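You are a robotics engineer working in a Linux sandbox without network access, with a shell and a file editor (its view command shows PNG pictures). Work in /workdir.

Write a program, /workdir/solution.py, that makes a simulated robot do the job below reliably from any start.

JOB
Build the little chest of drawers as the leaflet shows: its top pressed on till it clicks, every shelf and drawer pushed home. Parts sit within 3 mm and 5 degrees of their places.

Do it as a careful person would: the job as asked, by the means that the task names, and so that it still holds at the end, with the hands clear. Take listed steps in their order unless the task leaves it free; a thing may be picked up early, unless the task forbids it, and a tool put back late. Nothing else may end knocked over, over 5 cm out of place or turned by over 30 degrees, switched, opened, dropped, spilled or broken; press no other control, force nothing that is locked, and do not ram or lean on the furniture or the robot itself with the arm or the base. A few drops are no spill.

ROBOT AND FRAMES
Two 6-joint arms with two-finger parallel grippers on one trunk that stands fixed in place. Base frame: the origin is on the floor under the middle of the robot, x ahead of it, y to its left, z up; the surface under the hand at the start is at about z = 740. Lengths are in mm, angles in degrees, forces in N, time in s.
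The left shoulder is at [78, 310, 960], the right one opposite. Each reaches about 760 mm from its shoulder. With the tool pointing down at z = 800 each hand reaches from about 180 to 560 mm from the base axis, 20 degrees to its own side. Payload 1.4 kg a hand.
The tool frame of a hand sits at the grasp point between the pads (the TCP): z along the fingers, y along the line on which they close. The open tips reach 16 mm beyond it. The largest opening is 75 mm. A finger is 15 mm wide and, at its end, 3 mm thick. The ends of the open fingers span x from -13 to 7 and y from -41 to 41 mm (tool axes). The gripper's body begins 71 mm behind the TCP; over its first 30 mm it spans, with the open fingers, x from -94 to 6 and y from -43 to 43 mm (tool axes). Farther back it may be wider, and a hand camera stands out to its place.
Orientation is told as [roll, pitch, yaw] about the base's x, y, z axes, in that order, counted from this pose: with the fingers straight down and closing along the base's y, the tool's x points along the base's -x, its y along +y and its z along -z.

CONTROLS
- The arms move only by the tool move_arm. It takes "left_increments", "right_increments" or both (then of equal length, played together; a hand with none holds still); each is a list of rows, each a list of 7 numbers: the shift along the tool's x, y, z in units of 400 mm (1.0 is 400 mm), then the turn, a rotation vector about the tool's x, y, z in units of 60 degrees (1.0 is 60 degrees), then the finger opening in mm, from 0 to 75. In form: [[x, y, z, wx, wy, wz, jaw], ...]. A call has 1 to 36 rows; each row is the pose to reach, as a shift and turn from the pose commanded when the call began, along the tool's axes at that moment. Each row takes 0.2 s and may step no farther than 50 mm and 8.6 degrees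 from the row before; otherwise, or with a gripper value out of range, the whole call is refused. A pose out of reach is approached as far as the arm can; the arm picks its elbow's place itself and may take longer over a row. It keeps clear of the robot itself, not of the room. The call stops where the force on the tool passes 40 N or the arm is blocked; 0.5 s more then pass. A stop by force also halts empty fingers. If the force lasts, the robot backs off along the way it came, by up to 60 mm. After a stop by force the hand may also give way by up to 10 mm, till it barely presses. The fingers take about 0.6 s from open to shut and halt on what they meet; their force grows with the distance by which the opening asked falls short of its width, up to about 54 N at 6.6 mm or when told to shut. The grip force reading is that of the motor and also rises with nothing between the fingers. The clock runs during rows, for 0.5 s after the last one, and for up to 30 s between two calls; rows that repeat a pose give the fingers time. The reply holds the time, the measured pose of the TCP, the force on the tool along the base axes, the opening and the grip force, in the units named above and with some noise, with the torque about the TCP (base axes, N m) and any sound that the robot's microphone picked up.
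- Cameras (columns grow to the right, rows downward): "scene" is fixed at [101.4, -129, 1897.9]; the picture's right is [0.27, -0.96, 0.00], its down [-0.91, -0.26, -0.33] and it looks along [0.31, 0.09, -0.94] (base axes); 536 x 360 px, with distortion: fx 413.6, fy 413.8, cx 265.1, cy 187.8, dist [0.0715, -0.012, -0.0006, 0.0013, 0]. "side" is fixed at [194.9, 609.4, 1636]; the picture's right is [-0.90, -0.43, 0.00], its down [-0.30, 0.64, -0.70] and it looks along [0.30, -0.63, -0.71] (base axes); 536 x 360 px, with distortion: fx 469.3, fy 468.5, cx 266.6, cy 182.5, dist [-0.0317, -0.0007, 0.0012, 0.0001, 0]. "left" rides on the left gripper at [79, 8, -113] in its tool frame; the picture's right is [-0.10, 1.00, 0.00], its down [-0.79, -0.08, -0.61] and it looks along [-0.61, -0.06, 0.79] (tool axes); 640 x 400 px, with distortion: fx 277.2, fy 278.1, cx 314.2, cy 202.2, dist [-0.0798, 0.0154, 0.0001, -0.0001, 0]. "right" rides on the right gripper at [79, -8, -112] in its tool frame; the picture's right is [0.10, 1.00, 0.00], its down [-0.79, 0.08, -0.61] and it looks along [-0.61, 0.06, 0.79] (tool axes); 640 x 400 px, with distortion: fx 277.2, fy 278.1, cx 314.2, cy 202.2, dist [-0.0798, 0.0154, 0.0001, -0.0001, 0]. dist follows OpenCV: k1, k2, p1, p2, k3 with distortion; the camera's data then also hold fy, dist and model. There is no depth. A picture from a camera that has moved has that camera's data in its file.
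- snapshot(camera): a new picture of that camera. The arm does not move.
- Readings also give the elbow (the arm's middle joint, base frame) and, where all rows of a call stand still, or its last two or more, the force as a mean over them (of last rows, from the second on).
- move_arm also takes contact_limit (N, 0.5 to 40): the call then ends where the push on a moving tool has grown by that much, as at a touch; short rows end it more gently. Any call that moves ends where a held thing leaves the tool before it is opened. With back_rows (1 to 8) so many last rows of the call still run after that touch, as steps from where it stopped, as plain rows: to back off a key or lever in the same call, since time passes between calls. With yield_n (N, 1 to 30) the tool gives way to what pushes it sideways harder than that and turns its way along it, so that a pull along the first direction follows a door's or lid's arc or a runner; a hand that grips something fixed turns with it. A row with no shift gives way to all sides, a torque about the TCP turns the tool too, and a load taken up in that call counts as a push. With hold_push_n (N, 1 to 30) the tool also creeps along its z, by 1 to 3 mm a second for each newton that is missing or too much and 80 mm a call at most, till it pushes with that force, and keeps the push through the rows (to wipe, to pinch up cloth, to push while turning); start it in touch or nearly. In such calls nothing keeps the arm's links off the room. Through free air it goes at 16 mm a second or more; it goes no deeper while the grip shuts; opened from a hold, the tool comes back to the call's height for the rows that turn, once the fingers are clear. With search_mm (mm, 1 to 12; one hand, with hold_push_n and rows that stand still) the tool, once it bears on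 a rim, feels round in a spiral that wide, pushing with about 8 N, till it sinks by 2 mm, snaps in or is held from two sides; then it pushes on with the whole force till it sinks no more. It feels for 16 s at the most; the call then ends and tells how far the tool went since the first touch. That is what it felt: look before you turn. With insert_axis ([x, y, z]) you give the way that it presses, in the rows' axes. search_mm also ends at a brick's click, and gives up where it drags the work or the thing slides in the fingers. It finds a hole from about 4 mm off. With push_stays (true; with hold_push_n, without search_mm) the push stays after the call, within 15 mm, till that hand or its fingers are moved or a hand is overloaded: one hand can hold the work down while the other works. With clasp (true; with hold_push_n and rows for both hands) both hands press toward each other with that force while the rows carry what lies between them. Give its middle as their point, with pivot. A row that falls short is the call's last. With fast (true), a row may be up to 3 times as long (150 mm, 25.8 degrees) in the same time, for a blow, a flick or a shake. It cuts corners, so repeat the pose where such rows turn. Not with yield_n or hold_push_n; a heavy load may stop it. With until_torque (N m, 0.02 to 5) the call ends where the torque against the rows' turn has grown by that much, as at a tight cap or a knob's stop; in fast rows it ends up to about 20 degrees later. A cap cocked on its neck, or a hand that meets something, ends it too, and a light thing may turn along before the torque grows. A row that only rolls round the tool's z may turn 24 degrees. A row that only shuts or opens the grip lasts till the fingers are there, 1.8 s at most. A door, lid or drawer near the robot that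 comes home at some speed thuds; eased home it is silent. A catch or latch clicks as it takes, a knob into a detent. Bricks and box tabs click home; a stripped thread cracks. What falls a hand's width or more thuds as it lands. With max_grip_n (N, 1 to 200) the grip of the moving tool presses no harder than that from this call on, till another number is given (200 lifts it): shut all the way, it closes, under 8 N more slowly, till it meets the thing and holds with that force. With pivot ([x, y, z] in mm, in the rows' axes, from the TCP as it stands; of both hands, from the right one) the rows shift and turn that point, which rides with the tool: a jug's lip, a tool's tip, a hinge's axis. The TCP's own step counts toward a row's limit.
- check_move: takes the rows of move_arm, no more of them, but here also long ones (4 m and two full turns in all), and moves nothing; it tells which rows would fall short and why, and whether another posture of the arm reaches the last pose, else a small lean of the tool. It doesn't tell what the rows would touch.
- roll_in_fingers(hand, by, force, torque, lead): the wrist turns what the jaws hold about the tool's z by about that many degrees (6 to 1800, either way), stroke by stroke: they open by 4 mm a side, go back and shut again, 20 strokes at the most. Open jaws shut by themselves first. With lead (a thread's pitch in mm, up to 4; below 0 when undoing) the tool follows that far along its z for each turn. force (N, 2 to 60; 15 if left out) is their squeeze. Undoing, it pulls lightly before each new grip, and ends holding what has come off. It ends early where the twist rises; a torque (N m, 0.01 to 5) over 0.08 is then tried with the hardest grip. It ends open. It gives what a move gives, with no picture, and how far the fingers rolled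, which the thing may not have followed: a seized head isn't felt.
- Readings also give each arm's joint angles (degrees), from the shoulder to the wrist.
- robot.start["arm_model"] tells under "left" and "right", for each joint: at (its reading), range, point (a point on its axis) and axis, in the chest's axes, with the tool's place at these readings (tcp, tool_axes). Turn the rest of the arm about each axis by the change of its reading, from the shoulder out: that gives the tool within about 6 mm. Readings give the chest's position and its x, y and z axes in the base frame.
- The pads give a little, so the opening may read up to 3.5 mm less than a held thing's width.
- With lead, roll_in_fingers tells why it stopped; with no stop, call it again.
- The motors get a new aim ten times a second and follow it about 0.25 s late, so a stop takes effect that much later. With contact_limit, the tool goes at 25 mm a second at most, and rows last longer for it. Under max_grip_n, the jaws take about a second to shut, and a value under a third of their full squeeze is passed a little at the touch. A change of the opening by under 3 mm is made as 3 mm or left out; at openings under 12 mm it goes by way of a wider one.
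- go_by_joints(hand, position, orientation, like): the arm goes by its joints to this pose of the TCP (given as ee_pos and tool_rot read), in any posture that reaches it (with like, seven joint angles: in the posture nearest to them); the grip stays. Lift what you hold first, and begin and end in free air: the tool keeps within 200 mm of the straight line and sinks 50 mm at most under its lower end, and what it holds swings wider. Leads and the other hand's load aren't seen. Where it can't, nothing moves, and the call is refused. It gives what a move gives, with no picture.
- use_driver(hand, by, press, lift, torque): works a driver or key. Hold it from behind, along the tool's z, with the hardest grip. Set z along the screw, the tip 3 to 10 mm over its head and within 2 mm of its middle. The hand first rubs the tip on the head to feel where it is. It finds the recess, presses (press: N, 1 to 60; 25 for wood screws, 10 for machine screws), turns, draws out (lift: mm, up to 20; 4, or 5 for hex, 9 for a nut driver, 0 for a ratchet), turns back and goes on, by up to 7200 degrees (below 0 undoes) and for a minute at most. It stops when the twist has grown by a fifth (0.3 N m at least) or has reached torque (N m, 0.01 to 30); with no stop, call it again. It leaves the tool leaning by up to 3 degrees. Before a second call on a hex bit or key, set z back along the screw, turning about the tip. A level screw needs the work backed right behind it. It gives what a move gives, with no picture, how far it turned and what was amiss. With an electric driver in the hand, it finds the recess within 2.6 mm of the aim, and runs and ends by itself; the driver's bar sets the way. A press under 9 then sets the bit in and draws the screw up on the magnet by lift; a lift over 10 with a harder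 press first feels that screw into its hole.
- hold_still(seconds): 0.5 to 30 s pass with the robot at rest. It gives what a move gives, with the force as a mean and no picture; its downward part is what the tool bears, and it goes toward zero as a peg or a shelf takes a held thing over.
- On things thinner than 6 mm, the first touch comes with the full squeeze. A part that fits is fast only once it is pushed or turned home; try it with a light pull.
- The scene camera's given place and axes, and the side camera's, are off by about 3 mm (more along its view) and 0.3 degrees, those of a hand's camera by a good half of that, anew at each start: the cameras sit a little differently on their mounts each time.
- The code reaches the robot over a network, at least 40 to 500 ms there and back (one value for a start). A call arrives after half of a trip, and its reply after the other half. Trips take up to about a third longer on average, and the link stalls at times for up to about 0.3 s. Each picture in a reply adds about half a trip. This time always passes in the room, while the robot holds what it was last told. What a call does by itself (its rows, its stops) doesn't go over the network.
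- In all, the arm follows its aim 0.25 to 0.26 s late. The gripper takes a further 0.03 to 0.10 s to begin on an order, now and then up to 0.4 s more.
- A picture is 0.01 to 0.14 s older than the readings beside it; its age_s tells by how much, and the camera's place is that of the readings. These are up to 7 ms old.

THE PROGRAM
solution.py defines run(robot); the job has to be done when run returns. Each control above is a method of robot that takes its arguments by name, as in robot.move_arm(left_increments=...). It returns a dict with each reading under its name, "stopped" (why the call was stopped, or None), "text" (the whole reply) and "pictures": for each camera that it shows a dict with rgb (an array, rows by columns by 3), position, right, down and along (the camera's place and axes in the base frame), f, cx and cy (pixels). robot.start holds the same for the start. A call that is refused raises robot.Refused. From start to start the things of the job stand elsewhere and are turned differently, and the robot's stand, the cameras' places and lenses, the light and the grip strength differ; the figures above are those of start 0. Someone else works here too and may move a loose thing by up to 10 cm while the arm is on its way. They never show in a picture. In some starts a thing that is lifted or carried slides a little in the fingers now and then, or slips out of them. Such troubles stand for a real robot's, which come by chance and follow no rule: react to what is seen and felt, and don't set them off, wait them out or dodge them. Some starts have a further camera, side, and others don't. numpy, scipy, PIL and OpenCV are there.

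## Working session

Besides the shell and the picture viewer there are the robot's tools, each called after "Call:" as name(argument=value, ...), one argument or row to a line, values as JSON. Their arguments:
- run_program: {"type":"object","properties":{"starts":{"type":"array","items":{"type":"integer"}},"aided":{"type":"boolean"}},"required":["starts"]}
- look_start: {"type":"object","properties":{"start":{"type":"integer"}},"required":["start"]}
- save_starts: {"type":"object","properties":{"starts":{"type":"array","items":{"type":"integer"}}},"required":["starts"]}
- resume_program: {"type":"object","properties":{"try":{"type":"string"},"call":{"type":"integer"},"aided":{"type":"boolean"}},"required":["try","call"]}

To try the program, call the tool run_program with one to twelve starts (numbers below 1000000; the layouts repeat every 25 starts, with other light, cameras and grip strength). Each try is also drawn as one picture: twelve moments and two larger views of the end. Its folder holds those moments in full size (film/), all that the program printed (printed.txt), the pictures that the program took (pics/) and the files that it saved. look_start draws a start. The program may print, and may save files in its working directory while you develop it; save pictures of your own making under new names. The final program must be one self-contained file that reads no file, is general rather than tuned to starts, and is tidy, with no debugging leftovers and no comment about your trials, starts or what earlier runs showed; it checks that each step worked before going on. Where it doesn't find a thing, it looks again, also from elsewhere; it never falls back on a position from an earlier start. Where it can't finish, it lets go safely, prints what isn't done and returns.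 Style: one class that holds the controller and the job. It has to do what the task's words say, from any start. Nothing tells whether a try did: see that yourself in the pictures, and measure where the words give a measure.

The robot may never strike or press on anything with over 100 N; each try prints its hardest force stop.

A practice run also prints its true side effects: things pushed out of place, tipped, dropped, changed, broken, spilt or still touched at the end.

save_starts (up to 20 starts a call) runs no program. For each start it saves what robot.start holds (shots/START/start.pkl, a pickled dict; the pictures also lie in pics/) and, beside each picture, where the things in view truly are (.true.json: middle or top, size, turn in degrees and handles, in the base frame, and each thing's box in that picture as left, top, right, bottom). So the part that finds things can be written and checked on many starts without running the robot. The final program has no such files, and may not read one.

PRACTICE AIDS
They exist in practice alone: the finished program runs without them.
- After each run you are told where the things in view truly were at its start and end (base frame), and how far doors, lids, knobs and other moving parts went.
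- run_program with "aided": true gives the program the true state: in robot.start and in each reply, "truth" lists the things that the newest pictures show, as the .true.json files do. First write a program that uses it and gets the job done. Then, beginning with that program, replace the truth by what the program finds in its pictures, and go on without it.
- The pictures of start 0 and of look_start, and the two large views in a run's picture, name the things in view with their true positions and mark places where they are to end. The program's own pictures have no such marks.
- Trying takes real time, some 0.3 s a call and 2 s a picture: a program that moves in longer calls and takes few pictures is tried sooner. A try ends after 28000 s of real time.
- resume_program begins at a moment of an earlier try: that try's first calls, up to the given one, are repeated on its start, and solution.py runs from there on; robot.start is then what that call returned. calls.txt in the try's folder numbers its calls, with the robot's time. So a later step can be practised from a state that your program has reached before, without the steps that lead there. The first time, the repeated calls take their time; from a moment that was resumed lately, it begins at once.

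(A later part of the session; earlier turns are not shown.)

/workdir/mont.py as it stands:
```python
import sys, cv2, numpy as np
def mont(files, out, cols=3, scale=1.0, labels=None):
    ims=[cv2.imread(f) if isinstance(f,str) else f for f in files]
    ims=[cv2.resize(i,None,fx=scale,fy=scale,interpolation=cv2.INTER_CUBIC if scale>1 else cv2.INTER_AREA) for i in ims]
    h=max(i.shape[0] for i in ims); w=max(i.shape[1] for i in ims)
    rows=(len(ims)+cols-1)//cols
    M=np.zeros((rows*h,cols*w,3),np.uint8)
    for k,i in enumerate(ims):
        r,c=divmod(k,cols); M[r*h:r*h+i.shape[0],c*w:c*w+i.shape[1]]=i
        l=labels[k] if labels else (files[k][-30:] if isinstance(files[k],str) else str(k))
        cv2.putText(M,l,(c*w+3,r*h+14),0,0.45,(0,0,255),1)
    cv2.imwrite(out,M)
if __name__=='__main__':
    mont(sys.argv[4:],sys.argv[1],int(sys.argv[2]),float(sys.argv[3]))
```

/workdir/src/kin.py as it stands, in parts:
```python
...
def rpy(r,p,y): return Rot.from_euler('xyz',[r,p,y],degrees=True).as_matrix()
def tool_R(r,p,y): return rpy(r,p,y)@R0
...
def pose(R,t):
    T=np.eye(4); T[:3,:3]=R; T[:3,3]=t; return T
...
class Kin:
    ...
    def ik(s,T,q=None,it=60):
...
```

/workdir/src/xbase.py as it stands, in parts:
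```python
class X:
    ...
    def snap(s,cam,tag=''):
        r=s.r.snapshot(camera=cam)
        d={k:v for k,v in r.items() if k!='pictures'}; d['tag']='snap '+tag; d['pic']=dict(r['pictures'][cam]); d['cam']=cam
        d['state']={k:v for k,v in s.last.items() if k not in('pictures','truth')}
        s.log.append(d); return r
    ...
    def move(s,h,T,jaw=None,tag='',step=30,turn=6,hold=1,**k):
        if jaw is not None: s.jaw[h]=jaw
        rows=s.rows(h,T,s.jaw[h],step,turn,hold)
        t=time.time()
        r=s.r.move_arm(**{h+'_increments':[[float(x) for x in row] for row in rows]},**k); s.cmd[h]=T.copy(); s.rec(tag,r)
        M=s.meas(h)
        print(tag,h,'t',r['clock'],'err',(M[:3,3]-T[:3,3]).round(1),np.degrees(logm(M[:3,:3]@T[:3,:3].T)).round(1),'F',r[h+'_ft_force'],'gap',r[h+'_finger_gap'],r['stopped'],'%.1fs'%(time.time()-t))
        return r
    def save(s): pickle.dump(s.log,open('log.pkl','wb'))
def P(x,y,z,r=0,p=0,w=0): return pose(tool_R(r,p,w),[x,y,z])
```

```bash
cd /workdir; cat > reach.py <<'E'
import sys; sys.path.insert(0,'/workdir/src')
from kin import *
d=pickle.load(open('/workdir/shots/0/start.pkl','rb')); KK={h:Kin(d,h) for h in('left','right')}
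def aik(hand,T):
    """analytic IK, returns degrees in a mirrored-free convention (yaw,j2,j3,j4,j5,j6) and margin"""
    b=np.array([60,300. if hand=='left' else -300.,960]); R=T[:3,:3]
    w=T[:3,3]-R[:,0]*44-R[:,2]*166.3-b
    a=np.arctan2(w[1],w[0]); r=np.hypot(w[0],w[1])-20; h=w[2]
    L=rpy(0,0,-np.degrees(a))@R; z=L[:,2]
    j5=np.arcsin(z[1]); ph=np.arctan2(-z[2],z[0])
    M=(rpy(0,np.degrees(ph),0)@rpy(0,0,np.degrees(j5))).T@L
    j6=np.arctan2(M[1,0],-M[2,0])
    r-=73.9*np.cos(ph); h+=73.9*np.sin(ph)
    D=np.hypot(r,h); l1,l2=264,np.hypot(245.1,60)
    if D>=l1+l2: return None,l1+l2-D
    e=np.arctan2(h,r)+np.arccos((l1*l1+D*D-l2*l2)/(2*l1*D)); j2=np.pi/2-e
    f=np.arctan2(h-l1*np.sin(e),r-l1*np.cos(e))-np.arctan2(60,245.1)
    j3=-f-j2+np.pi/2; j4=ph+f
    q=np.degrees([a,j2,j3,j4,j5,j6])
    return q,min(l1+l2-D,3*(88-abs(q[3])),3*(88-abs(q[4])),3*(118-abs(q[5])),3*(q[1]+88),3*(175-q[2]))
def TT(x,y,z,lean=0,yaw=0,roll=0): return pose(tool_R(roll,-lean,yaw),[x,y,z])
if __name__=='__main__':
    np.set_printoptions(precision=1,suppress=True,linewidth=170)
    for T in (TT(400,100,900,20,-20),TT(450,-60,900,50,0),TT(450,-60,1000,60,-90)):
        print(aik('left',T),np.degrees(KK['left'].ik(T)[0]),KK['left'].ik(T)[1])
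    def table(name,hand,z,yaw,leans,xs=range(300,641,40),ys=range(200,-321,-40)):
        print(name,hand,'z',z,'yaw',yaw,': least lean with 20 mm margin'); print('     '+' '.join('%4d'%y for y in ys))
        for x in xs:
            print('%4d '%x+' '.join('%4s'%next((a for a in leans if aik(hand,TT(x,y,z,a,yaw))[1]>20),'.') for y in ys))
    L=list(range(0,91,10))
    table('panel','left',920,0,L); table('back','left',1015,-90,L); table('panel','right',920,0,L); table('back','right',1015,90,L)
E
python3 reach.py
```

```text
(array([-30.9,  20.2,  99. ,  41.2,   3.7, -10.2]), np.float64(136.202253879441)) [30.9 20.2 99.  41.2 93.7 10.2] 0.0109334642220545
(array([-51.1,  36.5,  84. ,  22.7,  36.6, -38.5]), np.float64(94.01202093798287)) [ 51.1  36.4  84.   22.7 126.6  38.5] 0.0005945139092418809
(array([-31.4,  30.8,  75.3,  31.8, -47.7,  39.3]), np.float64(72.75349404870127)) [ 31.4  30.8  75.3  31.8  42.3 -39.3] 0.0049160175408751935
panel left z 920 yaw 0 : least lean with 20 mm margin
      200  160  120   80   40    0  -40  -80 -120 -160 -200 -240 -280 -320
 300    0    0    0    0    0    0    0   10   20   40   60   80    .    .
 340    0    0    0    0    0    0   10   20   30   40   60   80    .    .
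 380    0    0    0    0    0   10   10   20   40   50   70   80    .    .
 420    0    0    0    0   10   10   20   30   40   60   70   80    .    .
 460    0    0   10   10   20   20   30   40   50   60   70   90    .    .
 500   10   10   20   20   30   30   40   50   60   70   80    .    .    .
 540   20   20   30   30   30   40   50   50   60   80    .    .    .    .
 580   30   30   30   40   40   50   50   60   70   90    .    .    .    .
 620   40   40   40   50   50   60   60   70   80    .    .    .    .    .
back left z 1015 yaw -90 : least lean with 20 mm margin
      200  160  120   80   40    0  -40  -80 -120 -160 -200 -240 -280 -320
 300   10   10   10   10   10   20   20   20   30   40   50   50   60   70
 340   10   10   10   20   20   20   20   30   40   50   50   60   70   80
 380   20   20   20   20   20   30   30   40   40   50   60   70   70   80
 420   40   30   30   30   30   30   40   50   50   60   70   70   80   90
 460    .   40   40   40   40   50   50   60   60   70   70   80   90    .
 500    .    .   50   50   60   60   60   70   70   80   80   90    .    .
 540    .    .   80   70   70   70   70   80   80   90    .    .    .    .
 580    .    .    .    .   80   80   80   90   90    .    .    .    .    .
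 620    .    .    .    .   90   90    .    .    .    .    .    .    .    .
panel right z 920 yaw 0 : least lean with 20 mm margin
      200  160  120   80   40    0  -40  -80 -120 -160 -200 -240 -280 -320
 300   60   40   20   10    0    0    0    0    0    0    0    0    0    0
 340   60   40   30   20   10    0    0    0    0    0    0    0    0    0
 380   70   50   40   20   10   10    0    0    0    0    0    0    0    0
 420   70   60   40   30   20   10   10    0    0    0    0    0    0    0
 460   70   60   50   40   30   20   20   10   10    0    0    0    0    0
 500   80   70   60   50   40   30   30   20   20   10   10   10   10   10
 540    .   80   60   50   50   40   30   30   30   20   20   20   20   20
 580    .   90   70   60   50   50   40   40   30   30   30   30   30   30
 620    .    .   80   70   60   60   50   50   40   40   40   40   30   30
back right z 1015 yaw 90 : least lean with 20 mm margin
      200  160  120   80   40    0  -40  -80 -120 -160 -200 -240 -280 -320
 300   50   40   30   20   20   20   10   10   10   10   10   20    .    .
 340   50   50   40   30   20   20   20   20   10   10   10   20    .    .
 380   60   50   40   40   30   30   20   20   20   20   20    .    .    .
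 420   70   60   50   50   40   30   30   30   30   30   40    .    .    .
 460   70   70   60   60   50   50   40   40   40   40    .    .    .    .
 500   80   80   70   70   60   60   60   50   50    .    .    .    .    .
 540    .   90   80   80   70   70   70   70   80    .    .    .    .    .
 580    .    .   90   90   80   80   80    .    .    .    .    .    .    .
 620    .    .    .    .    .   90   90    .    .    .    .    .    .    .
```

```bash
cd /workdir; python3 - <<'E'
from reach import *
np.set_printoptions(precision=0,suppress=True,linewidth=170)
def show(tag,hand,T):
    q,m=aik(hand,T); print('  ',tag,'margin %.0f'%m,q)
def at(c,th,u,v,z,lean,yaw):
    p=np.array([*c,0])+rpy(0,0,th)@[u,v,z]; return TT(*p,lean,th+yaw)
for c,th in (((517,-28),0),((528,-36),10),((538,-44),20),((545,-50),30),((545,-50),45),((467,122),0),((517,72),0)):
    print(c,th)
    for lean in (50,60,70,80): show('back lean %d'%lean,'left',at(c,th,58,45,1015,lean,-90))
    for lean in (45,60): show('top lean %d'%lean,'left',at(c,th,0,0,965,lean,-90))
    for lean in (45,60): show('side lean %d'%lean,'left',at(c,th,-45,-66,900,lean,0))
    show('shelf 35','left',at(c,th,-170,-33,870,35,0)); show('shelf in 35','left',at(c,th,-100,-33,870,35,0))
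    show('drawer 35','right',at(c,th,-120,33,900,35,0))
print('rack')
for p in ((505,217),(455,367),(505,317)):
    for lean in (50,70,80): show(str(p)+str(lean),'left',TT(*p,870,lean))
E
```

```text
(517, -28) 0
   back lean 50 margin -49 None
   back lean 60 margin -26 None
   back lean 70 margin -0 None
   back lean 80 margin 34 [-14.  49.  56.  22. -73.  35.]
   top lean 45 margin 1 [-28.  61.  21.  73. -39.  53.]
   top lean 60 margin 40 [-24.  45.  59.  41. -52.  48.]
   side lean 45 margin 40 [-50.  49.  59.  39.  33. -41.]
   side lean 60 margin 85 [-54.  42.  80.  11.  44. -34.]
   shelf 35 margin 110 [-58.  33.  90.  37.  29. -52.]
   shelf in 35 margin 76 [-50.  41.  77.  38.  26. -45.]
   drawer 35 margin 118 [ 48.  27.  93.  35. -25.  42.]
(528, -36) 10
   back lean 50 margin -25 None
   back lean 60 margin 5 [-18.  55.  29.  56. -50.  43.]
   back lean 70 margin 37 [-16.  44.  57.  28. -58.  35.]
   back lean 80 margin 70 [-15.  40.  74.  -1. -64.  21.]
   top lean 45 margin 9 [-29.  54.  36.  58. -33.  41.]
   top lean 60 margin 57 [-26.  41.  68.  26. -45.  35.]
   side lean 45 margin -4 None
   side lean 60 margin 33 [-54.  55.  55.  32.  51. -45.]
   shelf 35 margin 54 [-59.  46.  67.  53.  32. -65.]
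   shelf in 35 margin 31 [-51.  53.  54.  54.  30. -56.]
   drawer 35 margin 145 [ 43.  21. 102.  27. -18.  28.]
(538, -44) 20
   back lean 50 margin -3 None
   back lean 60 margin 31 [-19.  43.  54.  36. -42.  31.]
   back lean 70 margin 65 [-18.  37.  72.  12. -48.  24.]
   back lean 80 margin 97 [-16.  35.  85. -13. -53.  13.]
   top lean 45 margin 15 [-30.  52.  41.  50. -27.  30.]
   top lean 60 margin 68 [-28.  39.  73.  16. -36.  24.]
   side lean 45 margin -50 None
   side lean 60 margin -23 None
   shelf 35 margin -4 None
   shelf in 35 margin -15 None
   drawer 35 margin 164 [ 37.  17. 108.  22. -10.  14.]
(545, -50) 30
   back lean 50 margin 18 [-23.  45.  44.  47. -27.  26.]
   back lean 60 margin 55 [-21.  35.  67.  24. -33.  22.]
   back lean 70 margin 91 [-20.  31.  83.   2. -37.  16.]
   back lean 80 margin 122 [-19.  29.  94. -20. -41.   9.]
   top lean 45 margin 19 [-32.  50.  45.  44. -19.  21.]
   top lean 60 margin 76 [-30.  37.  77.  10. -26.  16.]
   side lean 45 margin -94 None
   side lean 60 margin -80 None
   shelf 35 margin -60 None
   shelf in 35 margin -60 None
   drawer 35 margin 172 [ 31.  15. 110.  20.  -1.   1.]
(545, -50) 45
   back lean 50 margin 50 [-26.  33.  65.  33. -14.  12.]
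   back lean 60 margin 91 [-25.  26.  83.  13. -17.  10.]
   back lean 70 margin 129 [-24.  22.  96.  -7. -19.   7.]
   back lean 80 margin 161 [-23.  21. 107. -28. -21.   4.]
   top lean 45 margin 29 [-34.  46.  53.  37.  -8.   8.]
   top lean 60 margin 89 [-33.  34.  82.   4. -10.   6.]
   side lean 45 margin -145 None
   side lean 60 margin -151 None
   shelf 35 margin -128 None
   shelf in 35 margin -113 None
   drawer 35 margin 170 [ 24.  15. 110.  22.  12. -18.]
(467, 122) 0
   back lean 50 margin -36 [ -4.  56.  19. 100. -50.  84.]
   back lean 60 margin -14 [ -1.  50.  34.  93. -60.  87.]
   back lean 70 margin -13 [  1.  50.  40.  92. -70.  93.]
   back lean 80 margin -46 [  3.  56.  37. 103. -80. 106.]
   top lean 45 margin 73 [-13.  29.  76.  63. -44.  72.]
   top lean 60 margin 87 [ -8.  28.  84.  55. -59.  75.]
   side lean 45 margin 179 [-42.  16. 112.  15.  28. -32.]
   side lean 60 margin 146 [-45.  13. 126. -10.  38. -27.]
   shelf 35 margin 129 [-50.   1. 132.  22.  26. -44.]
   shelf in 35 margin 159 [-40.  11. 122.  19.  22. -35.]
   drawer 35 margin 19 [ 63.  55.  45.  63. -31.  59.]
(517, 72) 0
   back lean 50 margin -40 None
   back lean 60 margin -28 None
   back lean 70 margin -15 None
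   back lean 80 margin 2 [ -3.  63.  24.  77. -80.  73.]
   top lean 45 margin 25 [-17.  45.  49.  69. -42.  66.]
   top lean 60 margin 51 [-13.  40.  65.  53. -58.  65.]
   side lean 45 margin 114 [-42.  31.  91.  21.  28. -33.]
   side lean 60 margin 150 [-45.  27. 108.  -5.  38. -27.]
   shelf 35 margin 179 [-49.  16. 115.  24.  26. -43.]
   shelf in 35 margin 148 [-41.  25. 103.  24.  22. -36.]
   drawer 35 margin 41 [ 56.  47.  60.  52. -28.  50.]
rack
   (505, 217)50 margin 154 [-13.  17. 124. -10.  10.  -9.]
   (505, 217)70 margin 101 [-15.  20. 141. -51.  14.  -5.]
   (505, 217)80 margin 43 [-16.  28. 146. -74.  16.  -3.]
   (455, 367)50 margin 116 [ 13.   8. 136. -13. -10.   8.]
   (455, 367)70 margin 64 [ 15.  12. 154. -56. -14.   5.]
   (455, 367)80 margin 19 [ 16.  23. 159. -82. -15.   3.]
   (505, 317)50 margin 146 [  3.  16. 126. -12.  -2.   2.]
   (505, 317)70 margin 93 [  3.  19. 144. -53.  -3.   1.]
   (505, 317)80 margin 36 [  3.  27. 149. -76.  -3.   1.]
```

```bash
cd /workdir; cat > src/x3.py <<'E'
def run(robot):
    x=X(robot)
    x.move('right',P(330,-200,960,0,-30,30),tag='a',jaw=75)
    x.move('left',P(420,140,960,0,-45,0),tag='a',jaw=36)
    for k,(y,) in enumerate([(140,),(184,)]):
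        x.move('left',P(440,y,940,0,-45,0),tag='pre',jaw=36); x.snap('left','pre')
        x.move('left',P(510,y,880,0,-45,0),tag='in'); x.snap('left','in')
        x.move('left',P(510,y,880,0,-45,0),tag='close',jaw=0,hold=4); x.snap('left','closed')
        x.move('left',P(510,y,960,0,-45,0),tag='lift',step=10); x.snap('left','lifted')
        x.move('left',P(420,20,940,0,-45,-45),tag='show'); x.snap('left','show')
        x.move('right',P(400,-130,905,0,-45,45),tag='look'); x.snap('right','look')
        x.move('right',P(420,-110,860,0,-45,45),tag='look'); x.snap('right','look')
        x.move('right',P(420,-110,950,0,-45,45),tag='look'); x.snap('right','look')
        x.move('right',P(330,-110,880,0,-45,20),tag='look'); x.snap('right','look')
        x.move('right',P(330,-200,960,0,-30,30),tag='a')
        x.move('left',P(420,40,940,0,-45,-15),tag='show'); 
        x.move('right',P(370,-60,890,0,-45,25),tag='look'); x.snap('right','look')
        x.move('right',P(330,-200,960,0,-30,30),tag='a')
        if k==0:
            x.move('left',P(480,0,900,0,-45,-45),tag='away'); 
            x.move('left',P(300,300,960,0,-45,0),tag='away'); 
            x.move('left',P(300,300,880,0,-45,0),tag='away'); 
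            x.move('left',P(300,300,880,0,-45,0),tag='drop',jaw=75,hold=4); 
            x.move('left',P(300,300,980,0,-45,0),tag='away'); x.snap('scene','dropped')
    x.save()
E
cat src/kin.py src/xbase.py src/x3.py > solution.py
```

```text
(no output)
```

Call:
run_program(
  starts=[25,50],
  aided=true,
)

```text
start 25: the program ran to its end; ended at 74 s after 54 calls; force stops 0; side effects: chest middle is still touched; picture: runs/006_start25/film.png
truly, at the start (base frame, mm): chest side middle [556.0, 228.0, 833.0], turned -90.0 degrees; chest divider middle [550.0, 184.0, 833.0], turned -90.0 degrees; chest side middle [556.0, 140.0, 833.0], turned -90.0 degrees; chest back panel middle [550.0, 267.0, 820.0], turned 0.0 degrees; chest shelf middle [375.0, 250.0, 761.0], turned -90.0 degrees; chest shelf middle [375.0, 164.0, 761.0], turned -90.0 degrees; chest shelf middle [375.0, 78.0, 761.0], turned -90.0 degrees; chest shelf middle [375.0, -8.0, 761.0], turned -90.0 degrees; blue screw drawer middle [439.0, -551.0, 768.0], turned 160.0 degrees; blue screw drawer middle [542.0, -310.0, 768.0], turned -90.0 degrees; yellow screw drawer middle [381.0, -281.0, 768.0], turned -16.0 degrees; yellow screw drawer middle [552.0, -557.0, 768.0], turned -156.0 degrees; red screw drawer middle [543.0, -395.0, 768.0], turned -90.0 degrees; red screw drawer middle [383.0, -395.0, 768.0], turned -90.0 degrees; chest top middle [545.0, 27.0, 771.0], turned 0.0 degrees; hinge box middle [360.0, -785.0, 748.0], turned -6.0 degrees
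truly, at the end (base frame, mm): chest side middle [556.0, 228.0, 833.0], turned -90.0 degrees; chest divider middle [455.0, 30.0, 880.0], turned -105.0 degrees; chest side middle [330.0, 299.0, 822.0], turned -90.0 degrees; chest back panel middle [550.0, 267.0, 820.0], turned 0.0 degrees; chest shelf middle [375.0, 250.0, 761.0], turned -90.0 degrees; chest shelf middle [375.0, 164.0, 761.0], turned -90.0 degrees; chest shelf middle [375.0, 78.0, 761.0], turned -90.0 degrees; chest shelf middle [375.0, -8.0, 761.0], turned -90.0 degrees; blue screw drawer middle [439.0, -551.0, 768.0], turned 160.0 degrees; blue screw drawer middle [543.0, -310.0, 768.0], turned -90.0 degrees; yellow screw drawer middle [381.0, -281.0, 768.0], turned -16.0 degrees; yellow screw drawer middle [552.0, -557.0, 768.0], turned -156.0 degrees; red screw drawer middle [543.0, -395.0, 768.0], turned -90.0 degrees; red screw drawer middle [383.0, -395.0, 768.0], turned -90.0 degrees; chest top middle [545.0, 42.0, 771.0], turned -8.0 degrees; chest parts board middle [465.0, -150.0, 755.0], turned -90.0 degrees
 17.1 err [ -4.    7.  -11.3] [1.9 2.5 0.9] F [3.9, -1.4, -1.7] gap 11.5 None 1.1s
look right t 19.1 err [ 1.8 -2.6  4.9] [ 0.1 -0.3 -0.7] F [1.0, -0.5, 2.0] gap 75.0 None 0.9s
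look right t 20.8 err [-1.8 -2.2  2.7] [0.1 0.2 0.5] F [-2.3, -1.9, 0.9] gap 75.0 None 0.6s
look right t 22.6 err [-1.6 -1.8 -7.4] [-0.1  0.8  0.6] F [4.0, 0.1, -2.7] gap 75.0 None 0.8s
look right t 24.8 err [-0.4 -0.8 -1.4] [-0.3  0.5  0.4] F [4.9, 2.9, 0.6] gap 75.0 None 1.0s
a right t 27.0 err [-0.9  0.5 -1. ] [-0.1 -0.2 -0.5] F [-2.5, 0.8, -2.1] gap 75.0 None 0.9s
show left t 29.2 err [ -5.9   5.6 -14.6] [ 1.6  2.5 -0.8] F [0.1, 1.6, -3.7] gap 11.5 None 1.0s
look right t 31.3 err [-0.6 -2.4  3.7] [-0.1  0.3  0.5] F [-1.2, -2.3, 1.4] gap 75.0 None 1.2s
a right t 33.7 err [-1.4  0.  -4.9] [-0.3  0.6 -0.2] F [-3.6, -0.3, -5.0] gap 75.0 None 0.9s
away left t 35.8 err [-6.1  3.1 -0.3] [0.9 1.  0.4] F [-4.0, 2.5, 0.7] gap 11.5 None 1.1s
away left t 39.1 err [-2.4  0.1 -3.7] [0.1 1.2 0.5] F [1.1, -3.6, -2.4] gap 11.5 None 2.7s
away left t 40.6 err [-2.7  0.5  0.2] [0.1 0.8 0.5] F [-0.8, -2.3, 2.7] gap 11.5 None 0.7s
drop left t 43.1 err [-2.8  0.3  0.3] [0.1 0.9 0.4] F [-0.2, -1.3, -0.2] gap 74.8 None 0.7s
away left t 44.9 err [-0.8  0.4 -3.2] [-0.   0.2  0.2] F [-1.5, -1.1, -3.8] gap 74.8 None 0.7s
pre left t 47.4 err [-5.6  2.5 -2.7] [ 0.2  1.2 -0.2] F [-6.7, 2.4, -1.8] gap 35.7 None 0.6s
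in left t 49.5 err [-5.3  1.  -0.3] [0.4 0.6 0.6] F [-2.4, -0.1, 1.6] gap 35.7 None 0.5s
close left t 51.8 err [-4.1  1.3 -0.1] [0.4 0.6 0.5] F [-5.5, 1.7, -0.3] gap 11.5 None 1.3s
lift left t 54.6 err [ -6.6   2.2 -18.8] [1.  2.8 0.4] F [0.6, -0.7, -3.6] gap 11.5 None 1.9s
show left t 57.4 err [-7.3  9.1 -7.1] [1.6 1.8 0.9] F [-2.3, 2.9, -1.1] gap 11.5 None 1.2s
look right t 59.5 err [ 2.1 -2.9  6.1] [ 0.2 -0.6 -1. ] F [0.2, -1.5, 2.4] gap 75.0 None 0.8s
look right t 61.1 err [-2.  -1.9  2.8] [ 0.2 -0.   0.2] F [-2.5, -1.6, 2.1] gap 75.0 None 0.6s
look right t 62.9 err [-2.  -0.4 -7.5] [-0.   0.7  0.4] F [3.7, 1.2, -2.0] gap 75.0 None 0.8s
look right t 65.2 err [-0.2 -0.5 -1.6] [-0.5  0.6  0.4] F [6.3, 2.9, 0.2] gap 75.0 None 0.8s
a right t 67.4 err [-1.1 -0.2 -1.9] [-0.1 -0.3 -0.4] F [-2.9, 0.5, -1.3] gap 75.0 None 1.0s
show left t 69.5 err [-5.2  5.3 -9.6] [ 1.   1.8 -0.4] F [-0.5, 2.1, -2.6] gap 11.5 None 1.0s
look right t 71.6 err [ 0.6 -0.2  4.5] [ 0.4 -0.2  0.3] F [-0.4, -1.3, 2.5] gap 75.0 None 1.2s
a right t 74.1 err [-0.8 -1.1 -5.2] [-0.2  0.4 -0.3] F [-5.0, -1.5, -5.8] gap 75.0 None 1.0s

start 50: the program ran to its end; ended at 66 s after 54 calls; force stops 0; side effects: chest middle is still touched; picture: runs/006_start50/film.png
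truly, at the start (base frame, mm): chest side middle [556.0, 228.0, 833.0], turned -90.0 degrees; chest divider middle [550.0, 184.0, 833.0], turned -90.0 degrees; chest side middle [556.0, 140.0, 833.0], turned -90.0 degrees; chest back panel middle [550.0, 267.0, 820.0], turned 0.0 degrees; chest shelf middle [375.0, 250.0, 761.0], turned -90.0 degrees; chest shelf middle [375.0, 164.0, 761.0], turned -90.0 degrees; chest shelf middle [375.0, 78.0, 761.0], turned -90.0 degrees; chest shelf middle [375.0, -8.0, 761.0], turned -90.0 degrees; blue screw drawer middle [439.0, -551.0, 768.0], turned 160.0 degrees; blue screw drawer middle [542.0, -310.0, 768.0], turned -90.0 degrees; yellow screw drawer middle [381.0, -281.0, 768.0], turned -16.0 degrees; yellow screw drawer middle [552.0, -557.0, 768.0], turned -156.0 degrees; red screw drawer middle [543.0, -395.0, 768.0], turned -90.0 degrees; red screw drawer middle [383.0, -395.0, 768.0], turned -90.0 degrees; chest top middle [545.0, 27.0, 771.0], turned 0.0 degrees; hinge box middle [360.0, -785.0, 748.0], turned -6.0 degrees
truly, at the end (base frame, mm): chest side middle [556.0, 228.0, 833.0], turned -90.0 degrees; chest divider middle [457.0, 28.0, 884.0], turned -106.0 degrees; chest side middle [339.0, 301.0, 822.0], turned -89.0 degrees; chest back panel middle [550.0, 267.0, 820.0], turned 0.0 degrees; chest shelf middle [375.0, 250.0, 761.0], turned -90.0 degrees; chest shelf middle [375.0, 164.0, 761.0], turned -90.0 degrees; chest shelf middle [375.0, 78.0, 761.0], turned -90.0 degrees; chest shelf middle [375.0, -8.0, 761.0], turned -90.0 degrees; blue screw drawer middle [439.0, -551.0, 768.0], turned 160.0 degrees; blue screw drawer middle [543.0, -310.0, 768.0], turned -90.0 degrees; yellow screw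 drawer middle [381.0, -281.0, 768.0], turned -16.0 degrees; yellow screw drawer middle [552.0, -557.0, 768.0], turned -156.0 degrees; red screw drawer middle [543.0, -395.0, 768.0], turned -90.0 degrees; red screw drawer middle [383.0, -395.0, 768.0], turned -90.0 degrees; chest top middle [545.0, 36.0, 771.0], turned -5.0 degrees; chest parts board middle [465.0, -150.0, 755.0], turned -90.0 degrees
 t 15.8 err [ -5.2   6.8 -11.6] [1.9 2.2 1. ] F [2.9, -1.2, -0.5] gap 11.6 None 1.1s
look right t 17.5 err [ 1.3 -0.5  5.5] [ 0.  -0.1 -0.9] F [-1.2, 0.1, 2.1] gap 75.0 None 0.8s
look right t 18.8 err [-0.9 -1.2  1.4] [0.1 0.3 0.2] F [-4.8, -3.5, 1.5] gap 75.0 None 0.6s
look right t 20.3 err [-1.4  0.1 -9. ] [-0.2  1.   0.4] F [-1.0, -1.9, -1.9] gap 75.0 None 0.6s
look right t 22.2 err [ 0.4 -2.  -1.3] [-0.4  0.8  0.2] F [4.2, 1.9, -0.3] gap 75.0 None 0.9s
a right t 24.1 err [-1.  -0.2 -1.7] [ 0.1 -0.3 -0.4] F [-3.5, 0.0, -1.8] gap 75.0 None 0.9s
show left t 26.0 err [ -5.7   4.7 -14.3] [ 1.5  2.3 -0.8] F [0.8, 0.7, -3.6] gap 11.6 None 1.1s
look right t 28.0 err [ 0.6 -1.8  3.1] [-0.1  0.3  0.4] F [-1.8, -2.8, 1.2] gap 75.0 None 0.8s
a right t 30.1 err [-0.2  0.9 -5.9] [-0.5  0.5 -0.4] F [3.3, 3.8, -0.3] gap 75.0 None 0.9s
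away left t 32.1 err [-9.6  6.2 -4.6] [1.1 1.5 0.5] F [-3.9, 2.6, -0.5] gap 11.6 None 1.4s
away left t 35.3 err [-4.1  2.4 -5.1] [0.1 1.4 0.4] F [3.3, -1.6, 0.1] gap 11.6 None 1.9s
away left t 36.7 err [-8.8  1.7 -5.3] [0.1 2.1 0.3] F [0.1, 0.5, 1.1] gap 11.6 None 0.9s
drop left t 38.7 err [-5.9  1.7 -3.3] [0.1 1.2 0.2] F [-1.5, 0.0, 1.1] gap 75.0 None 0.5s
away left t 40.3 err [ 0.   2.2 -2.6] [ 0.1 -0.1  0.2] F [-2.5, -3.0, -3.6] gap 75.0 None 0.5s
pre left t 42.5 err [-5.7  3.1 -3.4] [ 0.1  1.  -0.5] F [-3.2, 3.3, -0.5] gap 36.0 None 0.6s
in left t 44.2 err [-6.   1.7 -0.5] [0.4 0.6 0.4] F [-5.0, 0.5, 0.2] gap 36.0 None 0.4s
close left t 46.1 err [-5.3  1.7 -1.4] [0.5 0.6 0.2] F [-4.3, 0.2, -0.2] gap 11.6 None 1.1s
lift left t 48.7 err [ -6.6   1.8 -19.9] [1.2 2.8 0.2] F [0.4, 0.5, -5.0] gap 11.6 None 1.7s
show left t 51.2 err [-6.7  9.2 -4.1] [1.2 1.8 0.7] F [-2.9, 2.8, -0.2] gap 11.6 None 1.2s
look right t 52.9 err [ 1.2 -1.4  4.4] [-0.1 -0.4 -0.8] F [-1.6, -1.8, 1.8] gap 75.0 None 0.8s
look right t 54.2 err [-2.2 -1.6  3.3] [ 0.  -0.1  0.5] F [-2.0, -2.2, 1.9] gap 75.0 None 0.6s
look right t 55.7 err [-2.3  0.4 -5.9] [-0.2  0.6  0.7] F [-0.1, -1.0, -2.5] gap 75.0 None 0.7s
look right t 57.6 err [ 1.2 -1.  -1.5] [-0.4  0.6  0.4] F [3.8, 2.2, -0.1] gap 75.0 None 0.7s
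a right t 59.5 err [-0.1 -0.7 -2.8] [-0.  -0.  -0.2] F [-2.6, 0.2, -5.2] gap 75.0 None 0.8s
show left t 61.5 err [-5.1  3.7 -6.7] [ 0.8  1.3 -0.7] F [-1.3, 2.3, -1.7] gap 11.6 None 0.9s
look right t 63.5 err [-1.3 -2.3  2.8] [-0.1  0.3  0.5] F [-0.3, -2.1, 1.3] gap 75.0 None 0.9s
a right t 65.5 err [-0.7 -1.4 -7.1] [-0.6  0.6 -0.2] F [-0.9, 1.4, -3.4] gap 75.0 None 1.1s
```

```bash
cd /workdir; ls runs
```

```text
003_start3
004_start0
005_start0
006_start25
006_start50
```

```bash
cd /workdir; cat > view.py <<'E'
import pickle,cv2,sys,numpy as np
sys.path.insert(0,'/workdir')
from mont import mont
def snaps(run): return [d for d in pickle.load(open(f'/workdir/runs/{run}/log.pkl','rb')) if 'pic' in d]
def up(d): 
    im=d['pic']['rgb'][:,:,::-1]
    return (im[::-1,::-1] if d['cam'] in('left','right') else im).copy()
if __name__=='__main__':
    S=snaps(sys.argv[1]); idx=[int(a) for a in sys.argv[4:]] or range(len(S))
    mont([up(S[i]) for i in idx],'/workdir/tmp/a.png',int(sys.argv[2]),float(sys.argv[3]),[f"{i} {S[i]['cam']} {S[i]['tag']}" for i in idx])
E
python3 view.py 006_start25 3 1 0 1 2 3 4 5 6 7 8 9 16 20
```

```text
(no output)
```

View /workdir/tmp/a.png

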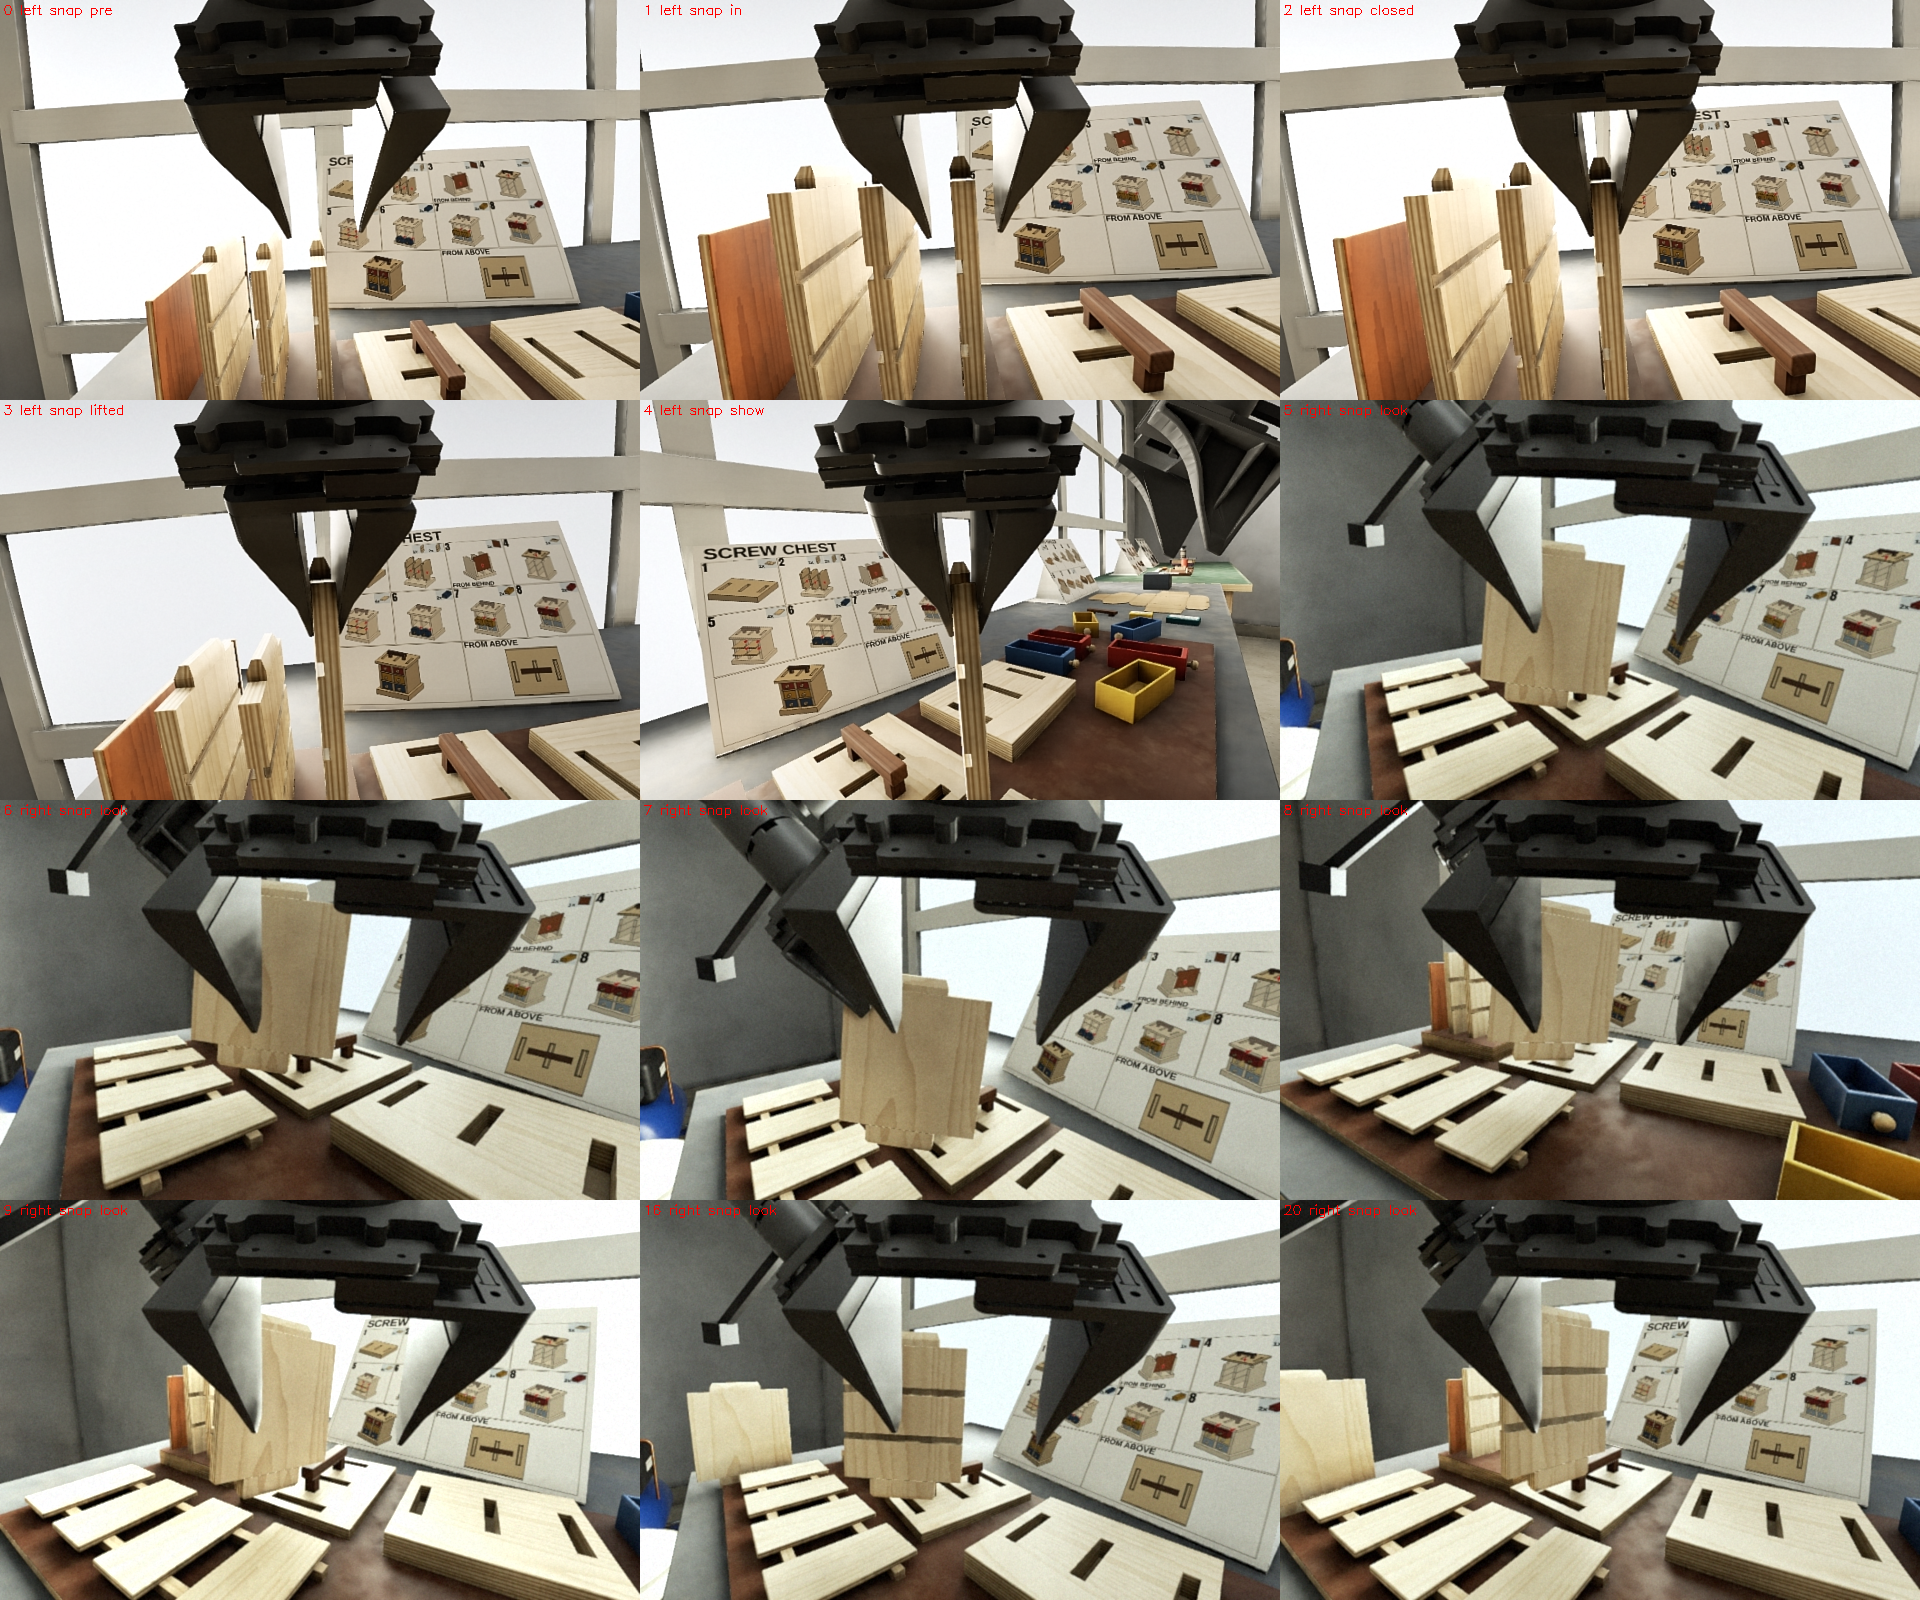

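```bash
cd /workdir; python3 - <<'E'
from view import *
S=snaps('006_start25')
c=lambda i,x0,y0,x1,y1,s:cv2.resize(up(S[i])[y0:y1,x0:x1],None,fx=s,fy=s,interpolation=cv2.INTER_CUBIC)
mont([c(1,110,140,350,400,3.4),c(16,180,120,340,310,4.6),c(20,200,100,340,300,4.4),c(3,130,140,370,400,3.4)],'tmp/a.png',2,1)
E
```

```text
(no output)
```

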